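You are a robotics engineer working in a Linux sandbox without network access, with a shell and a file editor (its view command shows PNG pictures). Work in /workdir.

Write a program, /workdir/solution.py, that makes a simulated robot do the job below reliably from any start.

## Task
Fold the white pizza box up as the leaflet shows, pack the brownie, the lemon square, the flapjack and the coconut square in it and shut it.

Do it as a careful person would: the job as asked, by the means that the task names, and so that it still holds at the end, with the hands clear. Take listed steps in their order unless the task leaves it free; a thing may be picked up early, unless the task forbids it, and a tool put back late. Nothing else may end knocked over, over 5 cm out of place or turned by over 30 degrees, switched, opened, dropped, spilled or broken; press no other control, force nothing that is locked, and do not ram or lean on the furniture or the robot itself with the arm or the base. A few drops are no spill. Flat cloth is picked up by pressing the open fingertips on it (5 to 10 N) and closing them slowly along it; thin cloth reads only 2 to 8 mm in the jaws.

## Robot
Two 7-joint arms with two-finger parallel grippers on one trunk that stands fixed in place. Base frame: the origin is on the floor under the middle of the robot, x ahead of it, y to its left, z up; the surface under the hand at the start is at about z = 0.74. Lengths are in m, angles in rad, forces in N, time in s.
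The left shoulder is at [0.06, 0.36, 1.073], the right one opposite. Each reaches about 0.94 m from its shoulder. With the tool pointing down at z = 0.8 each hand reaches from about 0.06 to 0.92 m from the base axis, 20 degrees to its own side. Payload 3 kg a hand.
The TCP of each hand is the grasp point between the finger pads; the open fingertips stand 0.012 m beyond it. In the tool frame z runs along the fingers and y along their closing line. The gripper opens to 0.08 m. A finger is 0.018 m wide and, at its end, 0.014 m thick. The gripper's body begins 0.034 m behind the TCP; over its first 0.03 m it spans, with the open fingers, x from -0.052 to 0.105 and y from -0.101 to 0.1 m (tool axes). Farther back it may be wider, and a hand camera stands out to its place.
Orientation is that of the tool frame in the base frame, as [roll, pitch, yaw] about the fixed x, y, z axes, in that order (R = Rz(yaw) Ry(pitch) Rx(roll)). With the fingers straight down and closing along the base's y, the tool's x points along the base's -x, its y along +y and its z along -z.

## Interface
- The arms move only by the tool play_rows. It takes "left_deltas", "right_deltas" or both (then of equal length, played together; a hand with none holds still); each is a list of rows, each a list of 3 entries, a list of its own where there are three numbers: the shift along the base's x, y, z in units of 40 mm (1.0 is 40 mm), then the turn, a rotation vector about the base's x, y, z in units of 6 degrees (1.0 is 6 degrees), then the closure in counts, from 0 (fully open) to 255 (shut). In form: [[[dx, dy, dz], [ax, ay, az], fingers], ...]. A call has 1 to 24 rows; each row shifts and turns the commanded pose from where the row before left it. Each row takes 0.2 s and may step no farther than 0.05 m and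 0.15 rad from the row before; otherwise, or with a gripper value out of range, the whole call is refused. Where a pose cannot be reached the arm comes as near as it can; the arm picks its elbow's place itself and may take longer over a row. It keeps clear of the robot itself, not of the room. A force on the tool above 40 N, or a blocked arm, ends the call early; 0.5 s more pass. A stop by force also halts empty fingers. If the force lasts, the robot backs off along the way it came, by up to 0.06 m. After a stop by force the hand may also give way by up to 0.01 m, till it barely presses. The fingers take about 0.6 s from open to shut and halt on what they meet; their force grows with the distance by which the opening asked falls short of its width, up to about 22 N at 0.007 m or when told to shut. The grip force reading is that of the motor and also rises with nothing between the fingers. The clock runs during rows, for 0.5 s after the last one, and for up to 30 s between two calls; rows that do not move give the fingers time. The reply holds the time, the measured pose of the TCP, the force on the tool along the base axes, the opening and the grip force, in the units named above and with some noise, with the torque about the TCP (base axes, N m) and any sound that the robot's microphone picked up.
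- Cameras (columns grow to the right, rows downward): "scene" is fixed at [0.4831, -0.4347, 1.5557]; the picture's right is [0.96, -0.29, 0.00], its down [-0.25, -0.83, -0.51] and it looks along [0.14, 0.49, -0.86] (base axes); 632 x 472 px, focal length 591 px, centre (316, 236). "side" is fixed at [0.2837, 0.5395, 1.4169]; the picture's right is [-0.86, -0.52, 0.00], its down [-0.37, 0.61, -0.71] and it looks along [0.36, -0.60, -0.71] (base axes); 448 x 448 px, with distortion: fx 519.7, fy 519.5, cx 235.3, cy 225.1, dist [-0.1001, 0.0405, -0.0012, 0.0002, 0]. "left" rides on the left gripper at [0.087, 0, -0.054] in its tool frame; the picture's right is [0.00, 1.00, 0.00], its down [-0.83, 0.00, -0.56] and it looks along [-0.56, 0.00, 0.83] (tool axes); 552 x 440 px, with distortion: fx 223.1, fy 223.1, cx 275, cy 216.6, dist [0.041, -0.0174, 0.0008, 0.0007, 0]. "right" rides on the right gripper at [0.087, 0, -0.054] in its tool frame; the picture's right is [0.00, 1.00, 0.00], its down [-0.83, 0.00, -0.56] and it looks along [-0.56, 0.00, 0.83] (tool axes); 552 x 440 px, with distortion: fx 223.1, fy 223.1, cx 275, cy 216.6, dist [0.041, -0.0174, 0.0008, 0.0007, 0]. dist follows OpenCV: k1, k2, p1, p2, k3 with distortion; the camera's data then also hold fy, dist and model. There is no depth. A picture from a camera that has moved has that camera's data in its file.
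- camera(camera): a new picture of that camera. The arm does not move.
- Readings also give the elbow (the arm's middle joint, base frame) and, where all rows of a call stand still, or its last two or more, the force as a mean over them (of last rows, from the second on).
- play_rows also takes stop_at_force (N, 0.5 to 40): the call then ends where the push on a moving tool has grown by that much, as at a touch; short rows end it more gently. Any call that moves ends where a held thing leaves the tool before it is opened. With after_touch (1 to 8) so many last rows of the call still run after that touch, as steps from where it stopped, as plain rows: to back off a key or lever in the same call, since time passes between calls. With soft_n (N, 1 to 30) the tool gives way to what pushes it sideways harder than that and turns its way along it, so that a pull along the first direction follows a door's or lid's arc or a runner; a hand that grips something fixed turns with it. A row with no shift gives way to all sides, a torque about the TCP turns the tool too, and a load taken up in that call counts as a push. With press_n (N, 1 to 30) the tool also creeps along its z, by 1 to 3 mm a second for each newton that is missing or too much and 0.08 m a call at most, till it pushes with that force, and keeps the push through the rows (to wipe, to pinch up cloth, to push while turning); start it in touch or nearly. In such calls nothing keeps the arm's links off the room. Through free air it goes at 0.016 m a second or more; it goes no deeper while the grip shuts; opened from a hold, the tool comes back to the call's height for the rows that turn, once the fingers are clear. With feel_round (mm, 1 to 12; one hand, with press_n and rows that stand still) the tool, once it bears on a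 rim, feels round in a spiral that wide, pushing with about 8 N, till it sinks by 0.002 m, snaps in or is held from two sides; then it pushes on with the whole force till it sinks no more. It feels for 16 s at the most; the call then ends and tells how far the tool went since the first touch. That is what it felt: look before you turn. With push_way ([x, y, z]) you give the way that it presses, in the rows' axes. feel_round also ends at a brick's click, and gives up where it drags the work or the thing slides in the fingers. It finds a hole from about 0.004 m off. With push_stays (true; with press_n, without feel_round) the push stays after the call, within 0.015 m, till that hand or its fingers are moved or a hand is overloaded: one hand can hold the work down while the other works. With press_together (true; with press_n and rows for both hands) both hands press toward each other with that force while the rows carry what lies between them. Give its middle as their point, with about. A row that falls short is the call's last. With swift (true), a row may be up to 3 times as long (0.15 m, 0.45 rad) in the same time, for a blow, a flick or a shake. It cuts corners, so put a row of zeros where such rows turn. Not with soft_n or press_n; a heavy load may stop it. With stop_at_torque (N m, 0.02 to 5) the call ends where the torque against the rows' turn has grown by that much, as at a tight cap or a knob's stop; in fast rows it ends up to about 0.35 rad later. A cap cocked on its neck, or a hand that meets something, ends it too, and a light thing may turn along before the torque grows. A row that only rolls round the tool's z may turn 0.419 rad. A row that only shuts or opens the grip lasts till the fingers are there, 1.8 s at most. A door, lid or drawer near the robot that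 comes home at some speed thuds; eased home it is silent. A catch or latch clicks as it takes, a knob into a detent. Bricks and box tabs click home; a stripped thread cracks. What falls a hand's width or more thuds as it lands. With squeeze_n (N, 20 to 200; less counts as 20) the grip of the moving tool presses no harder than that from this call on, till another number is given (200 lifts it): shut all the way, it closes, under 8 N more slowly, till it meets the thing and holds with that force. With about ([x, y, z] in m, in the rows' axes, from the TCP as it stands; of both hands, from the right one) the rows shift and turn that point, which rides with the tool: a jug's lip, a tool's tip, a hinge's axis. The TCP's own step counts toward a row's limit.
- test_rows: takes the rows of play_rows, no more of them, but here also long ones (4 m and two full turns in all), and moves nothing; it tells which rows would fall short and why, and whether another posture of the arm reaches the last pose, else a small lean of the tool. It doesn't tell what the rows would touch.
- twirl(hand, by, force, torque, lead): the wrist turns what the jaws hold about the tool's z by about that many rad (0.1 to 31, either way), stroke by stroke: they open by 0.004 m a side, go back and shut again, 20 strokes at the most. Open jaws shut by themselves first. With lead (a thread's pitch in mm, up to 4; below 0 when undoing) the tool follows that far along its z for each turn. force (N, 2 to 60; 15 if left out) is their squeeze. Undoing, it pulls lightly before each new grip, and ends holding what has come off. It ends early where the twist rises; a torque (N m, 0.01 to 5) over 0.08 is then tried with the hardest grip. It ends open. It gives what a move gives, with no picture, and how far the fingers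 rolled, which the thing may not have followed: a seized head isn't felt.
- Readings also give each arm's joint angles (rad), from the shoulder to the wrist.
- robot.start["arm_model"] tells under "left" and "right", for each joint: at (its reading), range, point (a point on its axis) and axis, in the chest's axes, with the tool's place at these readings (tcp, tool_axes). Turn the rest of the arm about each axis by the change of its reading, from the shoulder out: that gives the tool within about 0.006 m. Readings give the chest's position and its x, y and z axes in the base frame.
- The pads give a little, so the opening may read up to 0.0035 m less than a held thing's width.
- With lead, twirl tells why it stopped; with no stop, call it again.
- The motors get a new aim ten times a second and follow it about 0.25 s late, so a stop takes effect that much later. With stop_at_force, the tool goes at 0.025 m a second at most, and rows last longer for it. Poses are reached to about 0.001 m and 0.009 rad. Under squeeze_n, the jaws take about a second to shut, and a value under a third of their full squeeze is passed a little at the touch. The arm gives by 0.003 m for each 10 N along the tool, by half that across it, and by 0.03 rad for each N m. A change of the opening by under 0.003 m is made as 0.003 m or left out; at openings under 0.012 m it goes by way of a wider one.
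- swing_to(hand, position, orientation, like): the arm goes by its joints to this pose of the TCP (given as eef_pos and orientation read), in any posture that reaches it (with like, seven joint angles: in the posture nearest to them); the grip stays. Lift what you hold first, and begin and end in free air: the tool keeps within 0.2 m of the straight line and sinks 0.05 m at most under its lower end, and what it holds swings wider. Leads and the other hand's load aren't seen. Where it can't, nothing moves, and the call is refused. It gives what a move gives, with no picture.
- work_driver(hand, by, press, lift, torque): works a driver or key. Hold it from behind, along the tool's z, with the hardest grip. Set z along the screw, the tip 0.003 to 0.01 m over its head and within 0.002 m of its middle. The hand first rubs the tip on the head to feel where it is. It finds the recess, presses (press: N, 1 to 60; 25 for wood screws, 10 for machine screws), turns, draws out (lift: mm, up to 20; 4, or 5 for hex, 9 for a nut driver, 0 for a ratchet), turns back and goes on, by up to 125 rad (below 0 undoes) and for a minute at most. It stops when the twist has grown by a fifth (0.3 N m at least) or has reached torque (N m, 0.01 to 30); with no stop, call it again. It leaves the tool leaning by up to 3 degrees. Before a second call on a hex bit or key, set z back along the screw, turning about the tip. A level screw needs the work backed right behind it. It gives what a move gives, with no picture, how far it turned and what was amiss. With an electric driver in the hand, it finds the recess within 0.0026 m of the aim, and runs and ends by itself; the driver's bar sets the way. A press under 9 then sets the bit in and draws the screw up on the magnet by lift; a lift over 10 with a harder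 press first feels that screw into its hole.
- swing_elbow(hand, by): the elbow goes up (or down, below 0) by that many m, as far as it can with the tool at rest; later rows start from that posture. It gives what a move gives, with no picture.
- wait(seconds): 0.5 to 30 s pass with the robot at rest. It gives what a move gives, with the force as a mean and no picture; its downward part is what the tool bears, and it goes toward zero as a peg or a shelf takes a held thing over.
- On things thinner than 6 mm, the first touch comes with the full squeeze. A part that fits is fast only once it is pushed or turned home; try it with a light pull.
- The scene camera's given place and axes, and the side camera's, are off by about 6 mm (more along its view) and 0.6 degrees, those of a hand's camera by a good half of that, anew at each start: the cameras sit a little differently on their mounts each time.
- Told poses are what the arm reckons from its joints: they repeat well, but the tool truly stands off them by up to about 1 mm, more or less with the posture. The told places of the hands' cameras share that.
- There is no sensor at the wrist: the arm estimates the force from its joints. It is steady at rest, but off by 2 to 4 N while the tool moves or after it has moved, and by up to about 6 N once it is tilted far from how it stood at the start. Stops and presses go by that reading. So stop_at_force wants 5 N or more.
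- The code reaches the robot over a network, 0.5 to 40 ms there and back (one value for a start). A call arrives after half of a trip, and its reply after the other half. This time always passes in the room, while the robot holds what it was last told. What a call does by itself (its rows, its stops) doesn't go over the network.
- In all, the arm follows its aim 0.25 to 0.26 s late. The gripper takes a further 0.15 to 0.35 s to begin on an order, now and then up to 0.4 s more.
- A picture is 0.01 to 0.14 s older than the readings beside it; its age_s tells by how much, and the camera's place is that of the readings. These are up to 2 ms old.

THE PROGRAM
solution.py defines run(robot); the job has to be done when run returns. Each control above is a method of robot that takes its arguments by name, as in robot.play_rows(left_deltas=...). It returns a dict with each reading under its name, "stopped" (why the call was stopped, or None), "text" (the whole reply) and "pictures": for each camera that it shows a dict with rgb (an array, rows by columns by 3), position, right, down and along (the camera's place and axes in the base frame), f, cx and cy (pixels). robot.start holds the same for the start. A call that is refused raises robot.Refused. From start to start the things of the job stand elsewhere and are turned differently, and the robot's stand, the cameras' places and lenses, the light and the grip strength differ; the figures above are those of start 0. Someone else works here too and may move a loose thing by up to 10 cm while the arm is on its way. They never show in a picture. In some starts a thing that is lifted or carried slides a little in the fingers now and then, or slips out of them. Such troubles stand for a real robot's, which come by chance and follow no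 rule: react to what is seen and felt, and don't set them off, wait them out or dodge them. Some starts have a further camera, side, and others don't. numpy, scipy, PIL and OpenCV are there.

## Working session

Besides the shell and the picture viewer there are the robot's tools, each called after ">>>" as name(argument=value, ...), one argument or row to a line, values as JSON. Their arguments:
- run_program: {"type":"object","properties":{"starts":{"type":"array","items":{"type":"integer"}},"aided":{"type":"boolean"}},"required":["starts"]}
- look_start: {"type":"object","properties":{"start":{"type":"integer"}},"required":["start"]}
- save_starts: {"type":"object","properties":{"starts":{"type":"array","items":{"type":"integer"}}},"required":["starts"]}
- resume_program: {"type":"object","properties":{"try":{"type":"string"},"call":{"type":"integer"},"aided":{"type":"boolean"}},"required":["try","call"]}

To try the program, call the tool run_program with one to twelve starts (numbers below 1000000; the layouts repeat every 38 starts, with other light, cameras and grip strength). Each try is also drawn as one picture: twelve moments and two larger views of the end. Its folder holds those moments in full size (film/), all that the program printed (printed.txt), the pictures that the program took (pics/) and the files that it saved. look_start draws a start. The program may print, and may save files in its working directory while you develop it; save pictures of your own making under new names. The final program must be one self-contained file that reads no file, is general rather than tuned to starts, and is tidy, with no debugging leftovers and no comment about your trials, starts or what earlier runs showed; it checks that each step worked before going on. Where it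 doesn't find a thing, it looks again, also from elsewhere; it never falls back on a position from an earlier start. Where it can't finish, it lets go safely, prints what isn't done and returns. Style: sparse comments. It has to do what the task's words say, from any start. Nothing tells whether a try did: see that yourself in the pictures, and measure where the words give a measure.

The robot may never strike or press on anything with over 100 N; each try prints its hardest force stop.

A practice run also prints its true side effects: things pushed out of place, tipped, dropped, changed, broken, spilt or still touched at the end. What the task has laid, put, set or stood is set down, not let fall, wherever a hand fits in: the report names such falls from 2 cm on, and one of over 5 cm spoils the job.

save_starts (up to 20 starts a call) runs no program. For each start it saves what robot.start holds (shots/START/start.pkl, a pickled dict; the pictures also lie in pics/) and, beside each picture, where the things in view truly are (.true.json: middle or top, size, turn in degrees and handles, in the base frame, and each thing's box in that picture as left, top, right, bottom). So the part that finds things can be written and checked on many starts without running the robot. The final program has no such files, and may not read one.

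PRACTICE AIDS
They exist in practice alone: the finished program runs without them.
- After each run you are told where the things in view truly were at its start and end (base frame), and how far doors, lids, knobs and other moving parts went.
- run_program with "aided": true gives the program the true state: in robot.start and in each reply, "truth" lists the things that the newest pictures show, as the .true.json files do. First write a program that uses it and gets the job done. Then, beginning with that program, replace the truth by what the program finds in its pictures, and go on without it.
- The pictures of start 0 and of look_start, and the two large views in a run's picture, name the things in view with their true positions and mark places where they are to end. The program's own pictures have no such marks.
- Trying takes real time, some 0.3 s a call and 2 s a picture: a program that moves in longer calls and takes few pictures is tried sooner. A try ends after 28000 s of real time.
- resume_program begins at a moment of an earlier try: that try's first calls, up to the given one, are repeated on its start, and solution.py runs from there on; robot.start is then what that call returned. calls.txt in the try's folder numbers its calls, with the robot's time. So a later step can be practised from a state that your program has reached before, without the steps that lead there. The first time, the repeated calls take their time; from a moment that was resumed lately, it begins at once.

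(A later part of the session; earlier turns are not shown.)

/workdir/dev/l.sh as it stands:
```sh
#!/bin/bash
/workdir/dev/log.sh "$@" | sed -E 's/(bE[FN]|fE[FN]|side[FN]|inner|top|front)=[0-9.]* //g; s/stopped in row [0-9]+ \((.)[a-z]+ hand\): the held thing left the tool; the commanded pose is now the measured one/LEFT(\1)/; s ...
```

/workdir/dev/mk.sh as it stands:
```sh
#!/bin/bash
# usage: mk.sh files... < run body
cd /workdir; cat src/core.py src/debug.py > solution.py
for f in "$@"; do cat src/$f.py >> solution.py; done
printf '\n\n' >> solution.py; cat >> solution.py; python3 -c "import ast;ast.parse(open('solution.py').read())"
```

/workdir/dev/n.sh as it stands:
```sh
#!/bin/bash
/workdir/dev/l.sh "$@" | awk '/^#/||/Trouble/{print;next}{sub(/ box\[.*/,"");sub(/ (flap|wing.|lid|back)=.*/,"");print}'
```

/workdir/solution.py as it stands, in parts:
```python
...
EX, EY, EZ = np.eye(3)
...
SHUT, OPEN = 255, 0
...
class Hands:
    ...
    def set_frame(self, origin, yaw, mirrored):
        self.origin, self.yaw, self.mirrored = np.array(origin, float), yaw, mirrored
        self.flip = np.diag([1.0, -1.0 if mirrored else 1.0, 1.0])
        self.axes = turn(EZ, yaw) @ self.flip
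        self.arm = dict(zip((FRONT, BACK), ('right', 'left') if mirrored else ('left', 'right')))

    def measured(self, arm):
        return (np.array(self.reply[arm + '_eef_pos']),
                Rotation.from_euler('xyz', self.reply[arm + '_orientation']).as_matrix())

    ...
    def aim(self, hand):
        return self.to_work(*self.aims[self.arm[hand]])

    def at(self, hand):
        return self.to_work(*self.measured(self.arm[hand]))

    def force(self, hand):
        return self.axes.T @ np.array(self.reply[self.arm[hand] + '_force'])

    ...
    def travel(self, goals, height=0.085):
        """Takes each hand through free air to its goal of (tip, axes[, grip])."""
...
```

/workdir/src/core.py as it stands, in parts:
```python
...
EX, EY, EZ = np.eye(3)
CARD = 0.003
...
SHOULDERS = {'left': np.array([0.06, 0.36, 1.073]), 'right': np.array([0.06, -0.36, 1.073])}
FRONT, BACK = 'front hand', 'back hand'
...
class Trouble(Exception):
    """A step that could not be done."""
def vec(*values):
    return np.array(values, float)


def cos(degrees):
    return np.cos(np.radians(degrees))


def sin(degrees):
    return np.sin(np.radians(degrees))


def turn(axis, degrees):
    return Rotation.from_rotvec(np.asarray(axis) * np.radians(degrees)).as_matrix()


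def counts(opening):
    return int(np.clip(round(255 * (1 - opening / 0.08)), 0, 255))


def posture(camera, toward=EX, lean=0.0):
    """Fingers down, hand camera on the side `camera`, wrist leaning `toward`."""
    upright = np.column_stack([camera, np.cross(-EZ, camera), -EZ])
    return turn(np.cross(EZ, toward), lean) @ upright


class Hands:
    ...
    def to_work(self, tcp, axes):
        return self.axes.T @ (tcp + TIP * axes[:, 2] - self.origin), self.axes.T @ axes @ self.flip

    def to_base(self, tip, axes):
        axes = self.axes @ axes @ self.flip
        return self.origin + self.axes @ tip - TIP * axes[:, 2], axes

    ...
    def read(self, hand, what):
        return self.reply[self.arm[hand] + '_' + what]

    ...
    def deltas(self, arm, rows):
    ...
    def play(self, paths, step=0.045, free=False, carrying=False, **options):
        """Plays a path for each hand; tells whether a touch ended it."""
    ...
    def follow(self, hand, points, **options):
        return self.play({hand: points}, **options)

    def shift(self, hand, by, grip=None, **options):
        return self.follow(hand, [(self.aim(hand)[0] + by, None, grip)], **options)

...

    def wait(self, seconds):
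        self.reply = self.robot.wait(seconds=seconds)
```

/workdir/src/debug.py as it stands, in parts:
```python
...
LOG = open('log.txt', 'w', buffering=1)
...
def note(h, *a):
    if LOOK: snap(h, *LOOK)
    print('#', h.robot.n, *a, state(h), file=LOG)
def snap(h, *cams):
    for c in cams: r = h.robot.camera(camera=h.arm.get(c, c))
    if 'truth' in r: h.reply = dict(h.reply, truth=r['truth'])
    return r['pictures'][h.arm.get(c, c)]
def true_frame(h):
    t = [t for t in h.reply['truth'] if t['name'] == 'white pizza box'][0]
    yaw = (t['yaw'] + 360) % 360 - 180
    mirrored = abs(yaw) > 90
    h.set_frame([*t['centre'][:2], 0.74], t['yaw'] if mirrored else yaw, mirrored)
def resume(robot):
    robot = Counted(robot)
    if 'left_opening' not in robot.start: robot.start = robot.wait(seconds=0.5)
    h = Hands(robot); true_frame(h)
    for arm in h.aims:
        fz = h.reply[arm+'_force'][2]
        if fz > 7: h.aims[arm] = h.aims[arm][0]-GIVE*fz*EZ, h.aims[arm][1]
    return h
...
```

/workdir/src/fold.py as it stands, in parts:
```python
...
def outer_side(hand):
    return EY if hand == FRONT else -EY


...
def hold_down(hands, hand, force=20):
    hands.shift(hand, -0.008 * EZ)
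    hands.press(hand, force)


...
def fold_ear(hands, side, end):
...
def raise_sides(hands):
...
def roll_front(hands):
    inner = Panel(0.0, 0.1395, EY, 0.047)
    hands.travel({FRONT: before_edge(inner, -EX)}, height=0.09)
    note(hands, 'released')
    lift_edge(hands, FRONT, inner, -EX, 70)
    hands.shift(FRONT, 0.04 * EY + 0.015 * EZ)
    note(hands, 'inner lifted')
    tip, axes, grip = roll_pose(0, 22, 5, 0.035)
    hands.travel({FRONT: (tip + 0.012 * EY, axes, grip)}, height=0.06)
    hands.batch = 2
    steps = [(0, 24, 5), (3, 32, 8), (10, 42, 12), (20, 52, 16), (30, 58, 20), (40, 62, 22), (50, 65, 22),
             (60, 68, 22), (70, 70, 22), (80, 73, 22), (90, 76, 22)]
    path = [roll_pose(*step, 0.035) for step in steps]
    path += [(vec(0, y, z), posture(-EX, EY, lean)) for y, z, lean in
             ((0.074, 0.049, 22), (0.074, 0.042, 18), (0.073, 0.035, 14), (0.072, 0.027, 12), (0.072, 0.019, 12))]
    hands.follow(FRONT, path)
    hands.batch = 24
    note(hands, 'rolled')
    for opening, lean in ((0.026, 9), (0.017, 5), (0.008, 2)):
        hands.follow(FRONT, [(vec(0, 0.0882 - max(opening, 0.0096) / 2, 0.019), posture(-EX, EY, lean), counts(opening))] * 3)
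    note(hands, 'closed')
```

View /workdir/pics/scenes_a.png

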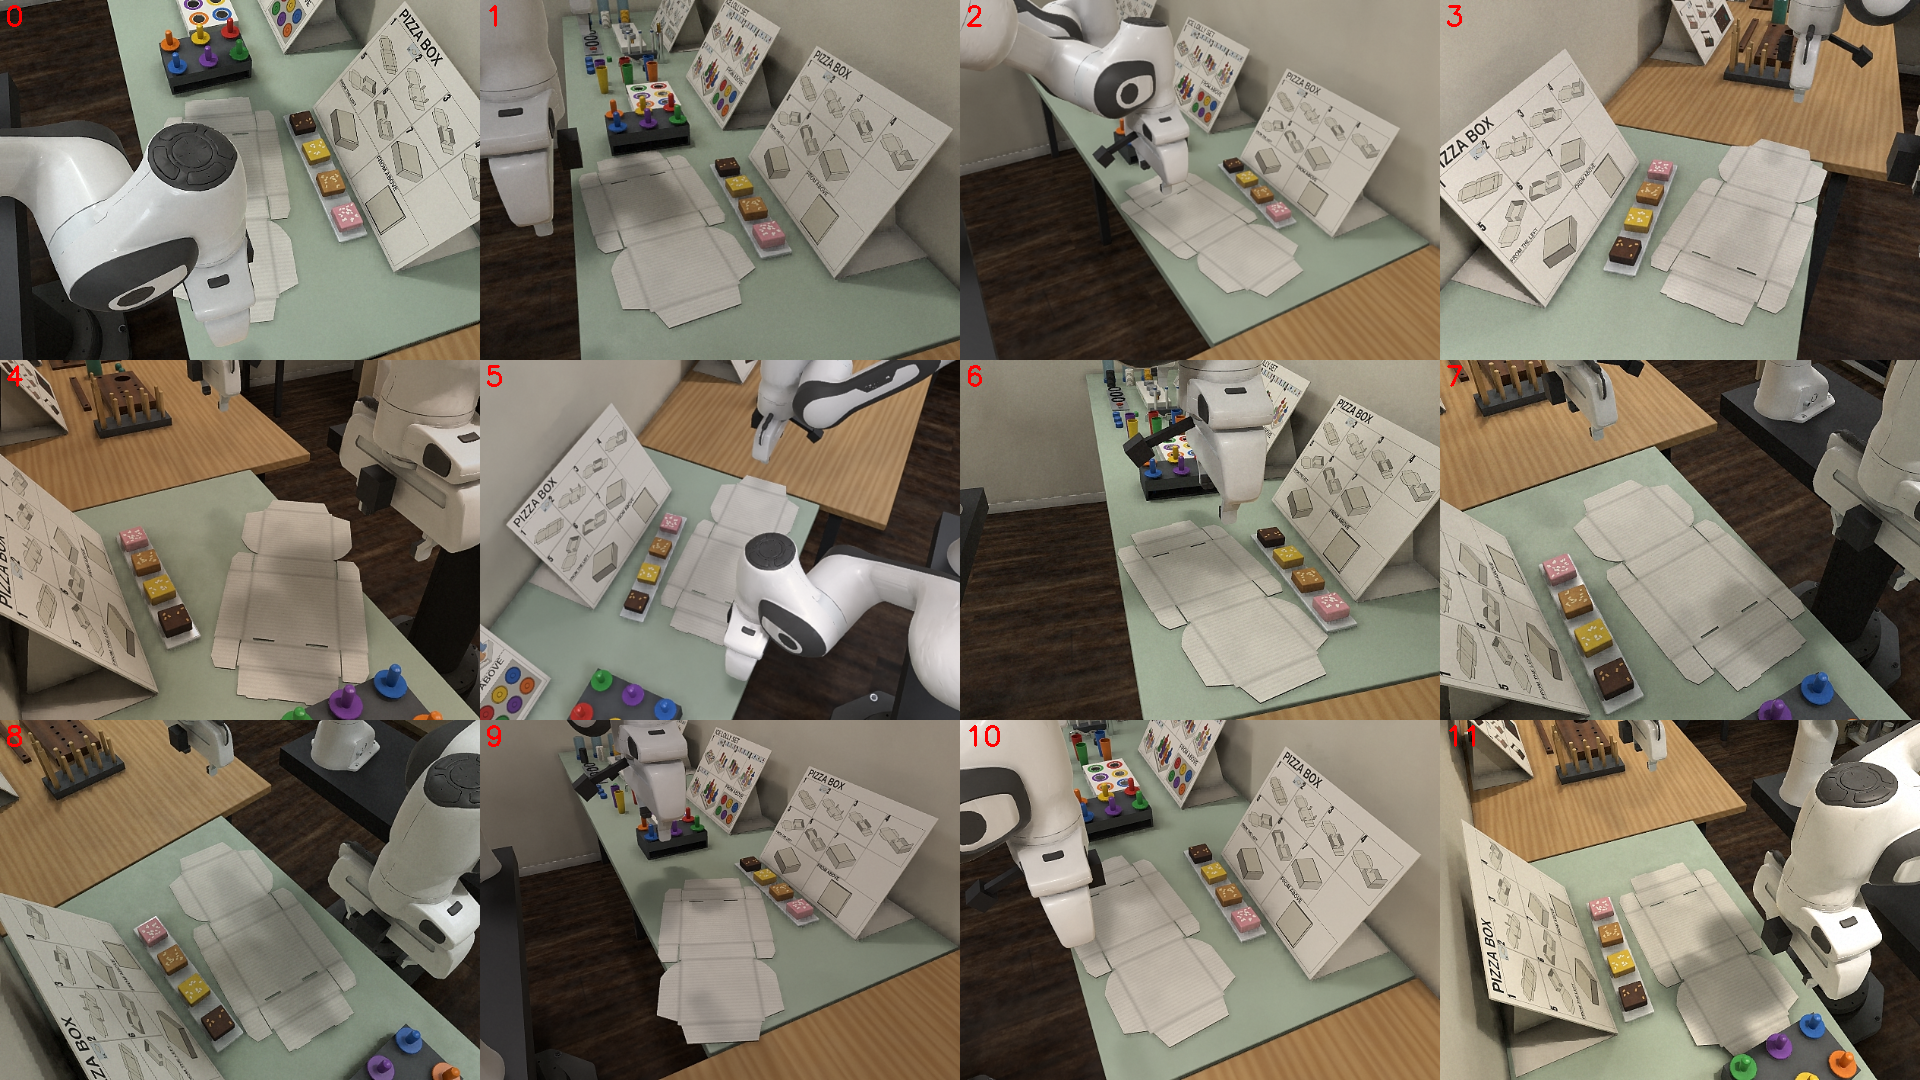

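```bash
cd /workdir; python3 - <<'EOF'
s=open('src/core.py').read()
s=s.replace('''    def wait(self, seconds):''','''    def reaches(self, hand, poses):
        arm = self.arm[hand]
        rows = [(*self.to_base(*pose), self.grips[arm]) for pose in poses]
        return 'fall short' not in self.robot.test_rows(**{arm + '_deltas': self.deltas(arm, rows)})['text']

    def wait(self, seconds):''')
open('src/core.py','w').write(s)
EOF
cat > src/pack.py <<'EOF'


CAKE, CAKE_HEIGHT = 0.048, 0.022
# Each cake's place on the floor, and whether the jaws close across the box there.
PLACES = {'brownie': (0.020, -0.051, True), 'lemon square': (-0.040, -0.022, False),
          'flapjack': (0.040, 0.020, False), 'coconut square': (-0.020, 0.042, True)}
PINCH_HEIGHT, PAD_MIDDLE = 0.0155, 0.0065


def pinch(point, yaw, lean):
    """The pose that has the pads on `point`; at yaw 0 the camera is on the near side, and the hand leans to it."""
    axes = turn(EZ, yaw) @ posture(-EX, -EX, lean)
    return point + PAD_MIDDLE * axes[:, 2], axes


def parked(hands, hand):
    arm = hands.arm[hand]
    return hands.to_work(SHOULDERS[arm] + vec(0.42, 0, -0.06), posture(-EX))


def plan_pinch(hands, foot, yaw):
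    """The hand, grip point, yaw and lean that reach a cake with the least lean."""
    yaw = (yaw + 45) % 90 - 45
    hand = min(hands.arm, key=lambda hand: np.linalg.norm(hands.to_base(foot, np.eye(3))[0] - SHOULDERS[hands.arm[hand]]))
    outward, roll = turn(EZ, yaw) @ EX, -outer_side(hand)[1]
    ways = [(0, lean, back) for lean, back in ((0, 0), (5, 0), (10, 0), (14, 0.002), (18, 0.004), (22, 0.006), (25, 0.008))]
    ways += [(180, -lean, back) for lean, back in ((20, 0.004), (26, 0.006), (32, 0.008), (38, 0.010), (44, 0.012))]
    for flip, lean, back in ways:
        point = foot + PINCH_HEIGHT * EZ - back * outward
        tip, axes = pinch(point, yaw + roll * flip, lean)
        camera = tip + axes @ vec(0.117, 0, -0.073)
        if camera[0] < 0.092 and camera[2] < 0.062:
            continue
        poses = [pinch(point - 0.12 * outward + 0.1 * EZ, yaw + roll * part * flip, lean * part) for part in (0, 0.5, 1)]
        if hands.reaches(hand, poses + [(tip + 0.004 * outward + rise * EZ, axes) for rise in (0.07, 0)]):
            return hand, point, yaw + roll * flip, lean, back
    raise Trouble('a cake is out of reach')


def pack_cake(hands, name):
    foot, yaw = find_cake(hands, name)
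    hand, point, yaw, lean, back = plan_pinch(hands, foot, yaw)
    other = BACK if hand == FRONT else FRONT
    note(hands, name, hand, yaw, lean, back)
    staging = point - 0.12 * EX + 0.1 * EZ
    hands.play({hand: [(*pinch(staging, yaw * part, lean * part), counts(0.066)) for part in (0.5, 1)]
                + [pinch(point + 0.07 * EZ, yaw, lean)], other: [parked(hands, other)]}, free=True)
    snap(hands, hand)
    hands.follow(hand, [pinch(point + rise * EZ, yaw, lean) for rise in (0.03, 0.015, 0.005, 0)], free=True)
    hands.follow(hand, [(*pinch(point, yaw, lean), counts(0.046))])
    hands.follow(hand, [pinch(point + rise * EZ, yaw, lean) for rise in (0.003, 0.015)])
    snap(hands, hand)
    x, y, across = PLACES[name]
    end_yaw = -90 * outer_side(hand)[1] if across else 0
    ahead = turn(EZ, end_yaw) @ EX * (-1 if lean < 0 else 1)
    reach, tilt = CAKE / 2 + back, abs(lean)

    def pivot(angle):
        """The grip point while the cake, which hangs at `angle`, turns down about its low edge."""
        slack = reach - reach * cos(angle) + PINCH_HEIGHT * sin(angle)
        return vec(x, y, CARD + reach * sin(angle) + PINCH_HEIGHT * cos(angle)) + (0.6 * slack - back) * ahead

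    rise = 0.056 * EZ
    start, above = vec(*point[:2], CARD + PINCH_HEIGHT) + rise, pivot(tilt) + rise
    path = [pinch(start + (above - start) * part, yaw + (end_yaw - yaw) * part, lean * (1 - part)) for part in np.linspace(0, 1, 9)]
    hands.follow(hand, path, step=0.03)
    snap(hands, hand)
    path = [pinch(pivot(tilt) + part * rise, end_yaw, 0) for part in (0.6, 0.25, 0.08)]
    hands.follow(hand, path + [pinch(pivot(angle), end_yaw, 0) for angle in np.linspace(tilt, 0, 2 + int(tilt / 8))])
    hands.follow(hand, [(*pinch(pivot(0), end_yaw, 0), counts(0.055))])
    hands.shift(hand, 0.08 * EZ, step=0.02, free=True)
    snap(hands, hand)
    note(hands, name, 'packed', find_cake(hands, name))
EOF
cat >> src/debug.py <<'EOF'
def find_cake(h, name):
    t = [t for t in h.reply['truth'] if t['name'] == name]
    if not t:
        snap(h, 'scene'); t = [t for t in h.reply['truth'] if t['name'] == name]
    if not t:
        snap(h, 'side'); t = [t for t in h.reply['truth'] if t['name'] == name]
    t = t[0]
    way = h.axes.T @ turn(EZ, t['yaw']) @ EX
    p = h.axes.T @ (vec(*t['centre']) - 0.011*EZ - h.origin)
    print('   cake', name, p*1000, round(np.degrees(np.arctan2(way[1], way[0]))), 'tilt', t['tilt'], file=LOG)
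    return p, np.degrees(np.arctan2(way[1], way[0]))
EOF
dev/mk.sh fold lid shut pack <<'EOF'
@guarded
def run(h):
    snap(h,'scene'); true_frame(h)
    for name in PLACES: pack_cake(h,name)
    h.play({hand:[parked(h,hand)] for hand in (FRONT,BACK)},free=True)
    snap(h,'scene','side')
EOF
```

```text
(no output)
```

>>> resume_program(
  try="041_start29",
  call=182,
  aided=true,
)

```text
start 29: the program ran to its end; ended at 266 s after 36 calls; force stops 0; side effects: none; picture: runs/048_start29/film.png
truly, at the start (base frame, m): white pizza box middle [0.607, 0.027, 0.741], turned 179.0 degrees; brownie middle [0.798, 0.124, 0.759], turned -93.0 degrees; white pizza box inside top [0.607, 0.026, 0.743], turned 179.0 degrees; lemon square middle [0.795, 0.042, 0.759], turned -90.0 degrees; flapjack middle [0.793, -0.04, 0.759], turned -95.0 degrees; coconut square middle [0.79, -0.121, 0.759], turned -91.0 degrees; white pizza box lid middle [0.602, -0.189, 0.741], turned to 0.0 degrees (shut 90.0, open 0.0); blue lolly stick middle [0.563, 0.377, 0.797], turned -90.0 degrees; white pizza box lid flap middle [0.6, -0.29, 0.741], turned to 0.0 degrees (shut 90.0, open 0.0); purple lolly stick middle [0.638, 0.377, 0.797], turned -90.0 degrees; white pizza box left lid wing middle [0.698, -0.194, 0.741], turned to 0.0 degrees (shut 90.0, open 0.0); white pizza box right lid wing middle [0.506, -0.19, 0.741], turned to 0.0 degrees (shut 90.0, open 0.0); green lolly stick middle [0.713, 0.377, 0.797], turned -90.0 degrees; white pizza box back wall middle [0.604, -0.083, 0.741], turned to -0.0 degrees (shut 90.0, open 0.0); orange lolly stick middle [0.563, 0.453, 0.797], turned -90.0 degrees; yellow lolly stick middle [0.638, 0.453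, 0.797], turned -90.0 degrees
truly, at the end (base frame, m): white pizza box middle [0.607, 0.033, 0.741], turned 177.0 degrees; brownie middle [0.624, -0.018, 0.754], turned 177.0 degrees; white pizza box inside top [0.606, 0.031, 0.743], turned 177.0 degrees; lemon square middle [0.565, 0.013, 0.754], turned -93.0 degrees; flapjack middle [0.793, -0.04, 0.759], turned -95.0 degrees; coconut square middle [0.79, -0.121, 0.759], turned -91.0 degrees; white pizza box right side middle [0.525, 0.037, 0.766], turned to 88.5 degrees (shut 90.0, open 0.0); white pizza box right back ear middle [0.547, -0.047, 0.766], turned to 90.6 degrees (shut 90.0, open 0.0); white pizza box wall top middle [0.611, 0.116, 0.79], turned to 79.2 degrees (shut 90.0, open 0.0); white pizza box right front ear middle [0.558, 0.119, 0.766], turned to 89.9 degrees (shut 90.0, open 0.0); white pizza box inner wall middle [0.611, 0.112, 0.767], turned to 99.8 degrees (shut 90.0, open 0.0); white pizza box left back ear middle [0.657, -0.052, 0.766], turned to 92.9 degrees (shut 90.0, open 0.0); white pizza box front wall middle [0.611, 0.119, 0.766], turned to 89.5 degrees (shut 90.0, open 0.0); white pizza box back wall middle [0.6, -0.078, 0.741], turned to 0.0 degrees (shut 90.0, open 0.0); white pizza box left side middle [0.689, 0.028, 0.766], turned to 88.5 degrees (shut 90.0, open 0.0); white pizza box right lid wing middle [0.518, -0.182, 0.76], turned to 93.0 degrees (shut 90.0, open 0.0)
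truly, parts that move: white pizza box lid turns from 90 (shut) to 0 (open) degrees: 0 at the start, 0 to 0 on the way, -0 at the end; white pizza box lid flap turns from 90 (shut) to 0 (open) degrees: 0 at the start, 0 to 58.8 on the way, 58.8 at the end; white pizza box left lid wing turns from 90 (shut) to 0 (open) degrees: 0 at the start, 0 to 94.4 on the way, 94.4 at the end; white pizza box right lid wing turns from 90 (shut) to 0 (open) degrees: 0 at the start, 0 to 93 on the way, 93 at the end; white pizza box back wall turns from 90 (shut) to 0 (open) degrees: -0 at the start, -0 to -0 on the way, 0 at the end; white pizza box wall top turns from 90 (shut) to 0 (open) degrees: 79.2 at the start, 79.2 to 79.2 on the way, 79.2 at the end; white pizza box front wall turns from 90 (shut) to 0 (open) degrees: 89.5 at the start, 89.5 to 89.5 on the way, 89.5 at the end; white pizza box inner wall turns from 90 (shut) to 0 (open) degrees: 99.8 at the start, 99.8 to 99.8 on the way, 99.8 at the end
<run_path>.Trouble: a cake is out of reach
```

```bash
cd /workdir; dev/n.sh 100 | cut -c1-150
```

```text
 cake brownie [187. 100.9 8. ] -90 tilt 0
# 2 brownie front hand 0.0 0 0 box[0 0 1] 177 t0 flap=59 wingN=93 wingF=94 
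3 240s pack_cake F[185.9 100.6 89. ] e[-0. -0. 0.] F[-1.3 -0.5 -0.6] o65.8 B[-105.9 -398.4 261.1] e[-0.3 0.3 0.1] F[-0.3 1.4 -0.5] o73.8
5 242s pack_cake F[187.3 100.8 16.9] e[ 0.2 -0. -0. ] F[-0.4 0.9 -0.2] o65.8 (b z261.1 F[ 0 -1 0])
6 243s pack_cake F[187.3 100.9 17. ] e[0.3 0. 0. ] F[1. 0.4 0.5] o46.9 (b z261.1 F[ 0 -1 0])
7 244s pack_cake F[186.7 101. 30.6] e[-0.3 0.1 -1.4] F[-0.1 -1.8 -2.1] o47.4 (b z261.1 F[ 0 -1 0])
9 248s pack_cake F[ 21.2 -49.9 67.4] e[ 1.2 1.1 -0.6] F[-1.2 1.2 -0.6] o46.7 (b z261.1 F[ 0 0 -1])
11 250s pack_cake F[ 20.5 -50.5 11.9] e[ 0.5 0.5 -0.1] F[ 0.7 -2.3 2.3] o46.5 (b z261.1 F[0 1 0])
12 251s pack_cake F[ 20.5 -50.3 10.7] e[ 0.5 0.7 -1.3] F[ 0.9 -2.2 0. ] o54.5 (b z261.1 F[0 1 0])
13 252s pack_cake F[ 21. -50.2 91.2] e[-0. -0. 0.] F[-0.3 -0.4 -1.3] o54.5 (b z261.0 F[ 0 0 -1])
 cake brownie [ 20.6 -50. 3. ] -180 tilt 0
# 14 brownie packed (array([ 0., -0., 0.]), np.float64(-180.0)) box[1 0 1] 177 t0 
 cake lemon square [188.3 18.9 8. ] -87 tilt 0
# 16 lemon square front hand 3.0 5 0 box[1 0 1] 177 t0 
17 256s pack_cake F[188.1 19.1 87.5] e[-0.3 0.1 0.3] F[-0. -1. -0.4] o65.5 B[-106.2 -398.3 261.2] e[ 0. -0. 0.] F[-1.2 1.2 -0.7] o73.8
19 258s pack_cake F[188.6 18.9 17. ] e[-0.1 -0. 0. ] F[ 0.7 -1.7 0.6] o65.5 (b z261.1 F[-1 0 -1])
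20 259s pack_cake F[188.7 18.9 17.1] e[-0.1 -0. 0.1] F[ 0.8 -1.6 1.1] o46.9 (b z261.1 F[-1 0 -1])
21 260s pack_cake F[188.4 18.9 31.9] e[-0.4 -0. -0.1] F[-0.6 -0.9 -1. ] o46.9 (b z261.1 F[-1 0 -1])
23 262s pack_cake F[-40. -22.4 69.5] e[-0.8 -0.4 -0.5] F[-0.4 -1.1 -2.5] o46.9 (b z261.1 F[-1 1 0])
25 264s pack_cake F[-39.8 -22.4 12.8] e[ 0.2 -0.4 0.8] F[ 0.6 -0.7 2.1] o46.5 (b z261.1 F[-2 1 0])
26 265s pack_cake F[-40.1 -21.5 11.6] e[-0.1 0.5 -0.4] F[ 0.8 -0.6 -0.9] o54.5 (b z261.1 F[-2 1 0])
27 266s pack_cake F[-39.9 -21.7 92.1] e[0. 0.2 0.1] F[ 0.4 -0.7 -1.3] o54.5 (b z261.0 F[-1 1 0])
 cake lemon square [-39.9 -22.1 3. ] -90 tilt 0
# 28 lemon square packed (array([-0., -0., 0.]), np.float64(-90.0)) box[1 0 1] 177 t0 
 cake flapjack [190.6 -63.1 8. ] -92 tilt 0
[('637', 'run'), ('600', 'pack_cake'), ('595', 'plan_pinch')] <run_path>.Trouble: a cake is out of reach
# 36 end box[1 0 1] 177 t0 
```

```bash
cd /workdir; python3 - <<'EOF'
s=open('src/pack.py').read()
s=s.replace('''def plan_pinch(hands, foot, yaw):
    """The hand, grip point, yaw and lean that reach a cake with the least lean."""
    yaw = (yaw + 45) % 90 - 45
    hand = min(hands.arm, key=lambda hand: np.linalg.norm(hands.to_base(foot, np.eye(3))[0] - SHOULDERS[hands.arm[hand]]))
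''','''def nearer_hand(hands, point):
    return min(hands.arm, key=lambda hand: np.linalg.norm(hands.origin + hands.axes @ point - SHOULDERS[hands.arm[hand]]))


def plan_pinch(hands, hand, foot, yaw):
    """The grip point, yaw and lean that reach a cake with the least lean."""
    yaw = (yaw + 45) % 90 - 45
''')
s=s.replace('''        camera = tip + axes @ vec(0.117, 0, -0.073)
        if camera[0] < 0.092 and camera[2] < 0.062:
            continue
''','''        if any(x < 0.092 and z < 0.055 for x, _, z in tip + CAMERA_CORNERS @ axes.T):
            continue
''')
s=s.replace("PINCH_HEIGHT, PAD_MIDDLE = 0.0155, 0.0065\n","PINCH_HEIGHT, PAD_MIDDLE = 0.0155, 0.0065\nCAMERA_CORNERS = np.array([[0.105, 0, -0.054], [0.117, 0, -0.073]])\n")
s=s.replace("return hand, point, yaw + roll * flip, lean, back","return point, yaw + roll * flip, lean, back")
s=s.replace('''    hand, point, yaw, lean, back = plan_pinch(hands, foot, yaw)
    other = BACK if hand == FRONT else FRONT
''','''    hand = nearer_hand(hands, foot)
    other = BACK if hand == FRONT else FRONT
    if np.linalg.norm(hands.at(other)[0] - parked(hands, other)[0]) > 0.01:
        hands.follow(other, [parked(hands, other)], free=True)
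    point, yaw, lean, back = plan_pinch(hands, hand, foot, yaw)
''')
s=s.replace('''    hands.play({hand: [(*pinch(staging, yaw * part, lean * part), counts(0.066)) for part in (0.5, 1)]
                + [pinch(point + 0.07 * EZ, yaw, lean)], other: [parked(hands, other)]}, free=True)
''','''    hands.follow(hand, [(*pinch(staging, yaw * part, lean * part), counts(0.066)) for part in (0.5, 1)]
                 + [pinch(point + 0.07 * EZ, yaw, lean)], free=True)
''')
open('src/pack.py','w').write(s)

s=open('src/fold.py').read()
a=s.index('    hands.batch = 2\n'); 
s=s.replace('    hands.batch = 2\n','').replace('    hands.batch = 24\n','')
s=s.replace('''    note(hands, 'closed')''','''    note(hands, 'closed')
''')
open('src/fold.py','w').write(s)
EOF
grep -n "def run" -A25 runs/026_start29/solution.py | cut -c1-200; cat runs/026_start29/log.txt | cut -c1-260 | head -30
```

```text
251:    def run(robot):
252-        import traceback
253-        h = resume(robot)
254-        try: f(h)
255-        except Exception: print(traceback.format_exc(), file=LOG); print(traceback.format_exc().split('\n')[-2])
256-        note(h, 'end')
257-    return run
258-
259-
260-class Panel:
261-    """A panel by a point of its crease, its direction when flat and its length."""
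262-
263-    def __init__(self, x, y, out, length):
264-        self.crease, self.out, self.length = vec(x, y, CARD / 2), out, length
265-
266-    def way(self, angle):
267-        return cos(angle) * self.out + sin(angle) * EZ
268-
269-    def point(self, angle, radius, off=0.0):
270-        """The point at `radius` from the crease and `off` outside the panel's middle plane."""
271-        return self.crease + radius * self.way(angle) + off * self.way(angle - 90)
272-
273-    def pad_at(self, corner, lean, opening, camera):
274-        """The pose that has the end of the outer finger's pad at `corner`."""
275-        return corner - opening / 2 * self.way(-lean), posture(camera, self.out, lean), counts(opening)
276-
--
390:def run(h):
391-    true_frame(h); DEV['digits']=1
392-    def say(): print([l for l in h.reply['text'].split('\n') if not re.match('left|right|chest|t:|truth',l)], [k for k in h.reply if not re.match('left|right|chest|t$|truth|text|pictures|stopped',
393-    h.follow(BACK, [(vec(*h.aim(BACK)[0][:2],.06),)], step=.01); say()
394-    h.follow(FRONT, [(vec(0, 0.0832, .019), posture(-EX, EY, 0), counts(.0098))] * 5); say()
395-    for z in (0.012,0.007,0.004,0.001,-0.002,-0.005,-0.008,-0.011):
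396-        h.follow(FRONT, [(vec(0, 0.0832, z), posture(-EX, EY, 0))] * 2); say()
397-    h.wait(2); h.log([FRONT]); say()
398-    h.follow(FRONT, [(vec(0, 0.0834, 0.009), posture(-EX, EY, 0), counts(.06))] * 4)
399-    h.travel({FRONT:(vec(0,.1,.12),posture(-EX,EY,10))}, height=.1)
400-    snap(h,FRONT,'scene')
1 124s  B[  1.8 -82.2  60.5] e[-3.3 -0.8  0.5] F[ 0.4 -0.6 -0.6] o80.0 (f z19.2 Fz-1)    box[0 0 2] 176 t0 inner=107.2 front=89.5 top=65.4 fEN=89.7 bEF=93.5 bEN=91.2 sideF=87.9 sideN=87.9 
[] []
2 125s  F[ 0.3 82.6 19.1] e[0. 0. 0.] F[-0.6 -0.2 -0.9] o9.2 (b z60.6 Fz-0) stopped in row 4 (left hand): the held thing left the tool; the commanded pose is now the measured one   box[ 0 -1  2] 177 t0 inner=114.1 front=90.2 top=65.5 fEN=90.0 bEF=93.4 bEN=91.1
3 126s  F[-0.3 83.5 19.3] e[-0.3  0.3  0.3] F[-0.5 -0.  -0.5] o9.2 (b z60.6 Fz-0)    box[-1  0  2] 177 t0 inner=114.3 front=90.2 top=65.3 fEN=90.0 bEF=93.4 bEN=91.1 sideF=88.1 sideN=88.1 
[] []
4 127s  F[ 0.9 83.5 14.7] e[0.9 0.3 2.7] F[-0.8 -0.   5.2] o9.2 (b z60.6 Fz-1)    box[0 0 2] 177 t0 front=90.3 inner=116.2 top=63.4 fEN=90.0 bEF=93.2 bEN=90.9 sideF=88.0 sideN=88.0 
[] []
5 128s  F[ 0.5 83.1  9.1] e[ 0.5 -0.1  2.1] F[0.2 0.5 5.6] o9.2 (b z60.6 Fz-0)    box[0 0 2] 177 t0 front=90.4 inner=117.5 top=62.0 fEN=90.0 bEF=93.1 bEN=90.8 sideF=88.0 sideN=88.0 
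[] []
6 129s  F[ 1.3 83.2  7.2] e[ 1.3 -0.   3.2] F[ 1.2 -0.9  6.4] o9.2 (b z60.6 Fz-1)    box[0 0 2] 177 t0 front=90.4 inner=117.5 top=62.1 fEN=90.0 bEF=93.0 bEN=90.7 sideF=88.0 sideN=88.0 
[] []
7 130s  F[ 1.3 83.2  7.1] e[ 1.3 -0.   6.1] F[-1.2  0.1 11.7] o9.2 (b z60.7 Fz-0)    box[0 0 2] 177 t0 front=90.4 inner=117.3 top=62.3 fEN=90.0 bEF=93.0 bEN=90.7 sideF=88.0 sideN=88.0 
[] []
8 131s  F[ 1.5 83.3  6.9] e[1.5 0.1 8.9] F[-4.7  1.9 19.2] o9.2 (b z60.8 Fz-1)    box[0 0 2] 177 t0 front=90.3 inner=114.9 top=64.9 fEN=89.8 bEF=93.0 bEN=90.7 sideF=88.1 sideN=88.1 
[] []
9 132s  F[ 1.7 83.   6.4] e[ 1.7 -0.2 11.4] F[-7.1  1.4 25.2] o9.7 (b z60.9 Fz-1)    box[ 0 -1  2] 177 t0 front=90.2 inner=110.3 top=69.3 fEN=89.7 bEF=93.0 bEN=90.7 back=-0.6 sideF=88.3 sideN=88.3 
[] []
10 133s  F[ 2.  83.   5.5] e[ 2.  -0.2 13.5] F[-7.5  2.2 30.2] o9.2 (b z61.0 Fz-1)   {'heard': 'click, click'} box[ 0 -1  3] 177 t1 front=90.0 inner=99.9 top=80.5 fEN=89.6 bEF=93.0 bEN=90.7 back=-1.0 sideF=88.8 sideN=88.8 
['heard: click, click'] ['heard']
11 134s  F[ 2.1 82.8  5.4] e[ 2.1 -0.4 16.4] F[-6.8  1.7 32. ] o9.2 (b z61.1 Fz-0)    box[ 1 -1  2] 177 t1 front=90.0 inner=99.9 top=80.6 fEN=89.6 bEN=90.7 bEF=93.0 back=-0.8 sideF=88.8 sideN=88.8 
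[] []
12 136s  F[ 2.4 82.7  5.3] e[ 2.4 -0.5 16.3] F[-8.3  2.5 36.2] o9.2 (b z61.1 Fz-0)    box[ 1 -1  2] 177 t0 front=90.0 inner=99.5 top=81.0 fEN=89.6 bEN=90.7 bEF=93.0 back=-0.6 sideF=88.8 sideN=88.8 
[] []
13 139s  F[-0.2 83.6  9.1] e[-0.2  0.2  0.1] F[ 0.4 -1.  -0.2] o60.0 (b z60.6 Fz1)    box[-3  0  2] 177 t0 front=89.5 inner=99.7 top=79.3 fEN=89.6 bEF=93.0 bEN=90.7 sideF=88.7 sideN=88.7 
14 141s  F[ -0.9 100.4 119.7] e[-0.5  0.2 -0.2] F[-0.6 -1.6  0.6] o60.0 (b z60.5 Fz0)    box[-3  0  2] 177 t0 bEF=93.0 bEN=90.7 top=79.3 inner=99.7 front=89.5 fEN=89.6 sideF=88.7 sideN=88.7 
# 16 end box[-3  0  2] 177 t0 bEF=93.0 bEN=90.7 top=79.3 inner=99.7 front=89.5 fEN=89.6 sideF=88.7 sideN=88.7 
```

```bash
cd /workdir; python3 - <<'EOF'
import json,glob,numpy as np
for s in range(38):
    T={}
    for f in glob.glob(f'/workdir/shots/{s}/pics/*.true.json'):
        for t in json.load(open(f))['things']: T[t['name']]=t
    b=T['white pizza box']; L=None
    for n,d in (('blue lolly stick',(0,0)),('purple lolly stick',(-.075,0)),('green lolly stick',(-.15,0)),('stick holder',(-.075,-.038))):
        if n in T: L=np.array(T[n]['centre'][:2])+d
    if L is None: L=np.array([np.nan,np.nan])
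    r=lambda n:np.round((np.array(T[n]['centre'][:2])-L)*1000)
    print(s,'L',L.round(3),'box',r('white pizza box'),(b['yaw']+360)%360-180,'br',r('brownie'),'co',r('coconut square'), [n for n in T if 'pizza' not in n and 'lolly stick' not in n and n not in('brownie','lemon square','flapjack','coconut square','stick holder')][:4])
EOF
```

```text
0 L [0.563 0.327] box [  39. -252.] -11.0 br [ 238. -204.] co [ 238. -450.] []
1 L [0.613 0.227] box [  31. -221.] 6.0 br [ 223. -180.] co [ 223. -426.] []
2 L [0.663 0.327] box [  23. -312.] 12.0 br [ 233. -199.] co [ 216. -445.] []
3 L [nan nan] box [nan nan] -8.0 br [nan nan] co [nan nan] []
4 L [0.613 0.327] box [  20. -229.] -32.0 br [ 227. -276.] co [ 234. -521.] []
5 L [0.613 0.327] box [  29. -385.] 3.0 br [ 192. -212.] co [ 223. -456.] []
6 L [0.613 0.327] box [  29. -349.] 13.0 br [ 213. -295.] co [ 232. -540.] []
7 L [0.563 0.327] box [  15. -271.] 5.0 br [ 231. -185.] co [ 222. -431.] []
8 L [0.613 0.327] box [  52. -297.] -10.0 br [ 232. -248.] co [ 222. -493.] []
9 L [0.563 0.227] box [  33. -382.] -23.0 br [ 230. -205.] co [ 230. -451.] []
10 L [0.613 0.377] box [   5. -308.] 7.0 br [ 237. -207.] co [ 236. -453.] []
11 L [0.517 0.334] box [  92. -357.] -178.0 br [ 277. -214.] co [ 273. -460.] []
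12 L [0.613 0.277] box [  57. -233.] -6.0 br [ 228. -239.] co [ 219. -484.] []
13 L [0.563 0.327] box [  52. -243.] -3.0 br [ 238. -204.] co [ 238. -450.] []
14 L [0.563 0.377] box [  58. -396.] -12.0 br [ 224. -362.] co [ 230. -116.] []
15 L [0.563 0.327] box [   7. -297.] -26.0 br [ 233. -206.] co [ 231. -452.] []
16 L [0.563 0.377] box [  52. -315.] -13.0 br [ 234. -224.] co [ 220. -470.] []
17 L [0.613 0.277] box [  29. -219.] 7.0 br [ 222. -280.] co [ 223. -526.] []
18 L [0.563 0.327] box [ -14. -293.] 4.0 br [ 200. -215.] co [ 225. -459.] []
19 L [0.613 0.277] box [  14. -345.] -23.0 br [ 231. -200.] co [ 232. -446.] []
20 L [0.613 0.377] box [  32. -419.] -16.0 br [ 232. -198.] co [ 237. -444.] []
21 L [0.563 0.227] box [  -4. -242.] -3.0 br [ 203. -305.] co [ 184. -550.] []
22 L [0.613 0.377] box [  49. -301.] 0.0 br [ 235. -230.] co [ 231. -476.] []
23 L [0.563 0.377] box [  13. -350.] -21.0 br [ 225. -216.] co [ 220. -462.] []
24 L [0.563 0.227] box [  30. -302.] -10.0 br [ 223. -216.] co [ 230. -462.] []
25 L [0.613 0.227] box [   4. -295.] 13.0 br [ 175. -167.] co [ 212. -410.] []
26 L [0.563 0.277] box [  23. -373.] -8.0 br [ 232. -180.] co [ 220. -425.] []
27 L [0.563 0.327] box [  41. -332.] -12.0 br [ 231. -201.] co [ 224. -447.] []
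28 L [0.563 0.327] box [  37. -343.] 174.0 br [ 228. -213.] co [ 222. -459.] []
29 L [0.563 0.377] box [  44. -350.] -1.0 br [ 235. -253.] co [ 227. -498.] []
30 L [0.563 0.327] box [  35. -357.] 7.0 br [ 221. -209.] co [ 221. -455.] []
31 L [0.613 0.327] box [   6. -251.] -22.0 br [ 224. -193.] co [ 225. -439.] []
32 L [0.563 0.377] box [  22. -415.] -17.0 br [226. -96.] co [ 232. -342.] []
33 L [0.563 0.327] box [  40. -393.] -5.0 br [ 227. -192.] co [ 235. -438.] []
34 L [0.563 0.427] box [  11. -332.] -3.0 br [197. -98.] co [ 221. -343.] []
35 L [0.563 0.427] box [   4. -300.] -11.0 br [ 231. -179.] co [ 221. -424.] []
36 L [0.563 0.327] box [  35. -345.] 2.0 br [ 207. -203.] co [ 200. -449.] []
37 L [0.563 0.327] box [  -7. -321.] 8.0 br [ 230. -207.] co [ 222. -453.] []
```

```bash
cd /workdir; python3 - <<'EOF'
s=open('src/fold.py').read()
s=s.replace('''    note(hands, 'closed')
''','''    note(hands, 'closed')


def latch(hands):
    """Pushes the wall's top down with the palm till the tabs click into their slots."""
    hands.follow(BACK, [(vec(*hands.at(BACK)[0][:2], 0.06),)], step=0.01, free=True)
    hands.follow(FRONT, [(vec(0, 0.0832, 0.019), posture(-EX, EY, 0), counts(0.0098))] * 5)
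    clicks = 0
    for height in (0.007, 0.0, -0.005, -0.008, -0.011):
        hands.follow(FRONT, [(vec(0, 0.0832, height),)] * 2, step=0.004)
        clicks += hands.reply.get('heard', '').count('click')
        if clicks >= 2 or hands.force(FRONT)[2] > 32:
            break
    hands.follow(FRONT, [(vec(0, 0.0834, 0.009), None, counts(0.06))] * 4)
    hands.shift(FRONT, 0.07 * EZ, free=True)
    note(hands, 'clicks', clicks)
    return clicks >= 2


def drag(hands, x, y, yaw):
    """Slides the box by two fingertips on its lid, till its floor is at (x, y) and turned by `yaw`."""
    spot = vec(0, -0.165, CARD + 0.008)
    hands.travel({BACK: (spot, posture(-EY), OPEN)}, height=0.09)
    hold_down(hands, BACK, 10)
    spot[2] = hands.aim(BACK)[0][2]
    parts = np.linspace(0, 1, 3 + int(max(np.hypot(x, y) / 0.01, abs(yaw) / 3)))[1:]
    path = [(part * vec(x, y, 0) + turn(EZ, part * yaw) @ spot, turn(EZ, part * yaw) @ posture(-EY)) for part in parts]
    hands.follow(BACK, path, press_n=10, push_way=[0, 0, -1])
    hands.shift(BACK, 0.03 * EZ, step=0.01, free=True)
''')
open('src/fold.py','w').write(s)
EOF
cat > src/aid.py <<'EOF'


TRUTH, SHOTS = {}, []
def shoot(h, tag, *cams):
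    for c in cams:
        p = snap(h, c)
        for t in h.reply['truth']: TRUTH[t['name']] = t
        SHOTS.append(dict(tag=tag, cam=h.arm.get(c, c), pic=p, truth=h.reply['truth'], frame=(h.origin, h.yaw, h.mirrored),
                          tool={a: h.measured(a) for a in ('left', 'right')}))
    h.reply = dict(h.reply, truth=list(TRUTH.values()))
    pickle.dump(SHOTS, open('shots.pkl', 'wb'))

def true_frame(h):
    for t in h.reply['truth']: TRUTH[t['name']] = t
    t = TRUTH['white pizza box']
    yaw = (t['yaw'] + 360) % 360 - 180
    mirrored = abs(yaw) > 90
    h.set_frame([*t['centre'][:2], 0.74], t['yaw'] if mirrored else yaw, mirrored)

def look(h, tag):
    h.travel({FRONT: (vec(-0.02, 0.10, 0.15), posture(-EX), OPEN), BACK: (vec(-0.02, -0.19, 0.15), posture(-EX), OPEN)}, height=0.15)
    shoot(h, tag, FRONT, BACK)
    note(h, 'LOOK', tag)
    true_frame(h)

def survey(h):
    h.set_frame([0, 0, 0.74], 0, False)
    h.travel({FRONT: (vec(0.5, 0.22, 0.27), posture(-EX, EX, 10), OPEN), BACK: (vec(0.5, -0.25, 0.27), posture(-EX, EX, 10), OPEN)}, height=0.27)
    shoot(h, 'survey', FRONT, BACK, 'scene')
    true_frame(h)
    h.travel({FRONT: (vec(0, 0.10, 0.16), posture(EY), OPEN), BACK: (vec(0, -0.21, 0.16), posture(-EY), OPEN)}, height=0.2)
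    shoot(h, 'outer', FRONT, BACK)
    true_frame(h)
    look(h, 'flat')

def go_to(h, x, y):
    goal = h.axes.T @ (vec(x, y, 0.74) - h.origin)
    yaw = -h.yaw * (-1 if h.mirrored else 1)
    note(h, 'drag', goal * 1000, yaw)
    if np.hypot(*goal[:2]) > 0.008 or abs(yaw) > 3:
        drag(h, goal[0], goal[1], yaw)
        look(h, 'dragged')
        note(h, 'left over', (vec(x, y, .74) - h.origin) * 1000, h.yaw)

def places(h):
    L = None
    for n, d in (('stick holder', (-.075, -.038)),):
        if n in TRUTH: L = np.array(TRUTH[n]['centre'][:2]) + d
    if L is None: L = vec(.613, .227)
    C = np.array([TRUTH[n]['centre'][:2] for n in PLACES])
    return L, C
EOF
dev/mk.sh fold lid shut pack aid <<'EOF'
@guarded
def run(h):
    survey(h)
    L, C = places(h)
    x = min(L[0] + .04, C[:, 0].min() - .035 - .145)
    go_to(h, x, L[1] - (.45 if h.mirrored else .34))
    for side, end in ((1, -1), (-1, -1), (-1, 1), (1, 1)):
        fold_ear(h, side, end); look(h, 'ear')
    raise_sides(h); roll_front(h)
    ok = latch(h); look(h, 'tray')
    if not ok: raise Trouble('no click')
EOF
sed -i 's/^def resume(robot):/def resume(robot):/; s/    h = Hands(robot); true_frame(h)/    h = Hands(robot)\n    if any(t["name"] == "white pizza box" for t in h.reply["truth"]): true_frame(h)/' src/debug.py; sed -i 's/    h = Hands(robot); true_frame(h)/    h = Hands(robot)\n    if any(t["name"] == "white pizza box" for t in h.reply["truth"]): true_frame(h)/' solution.py
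```

```text
(no output)
```

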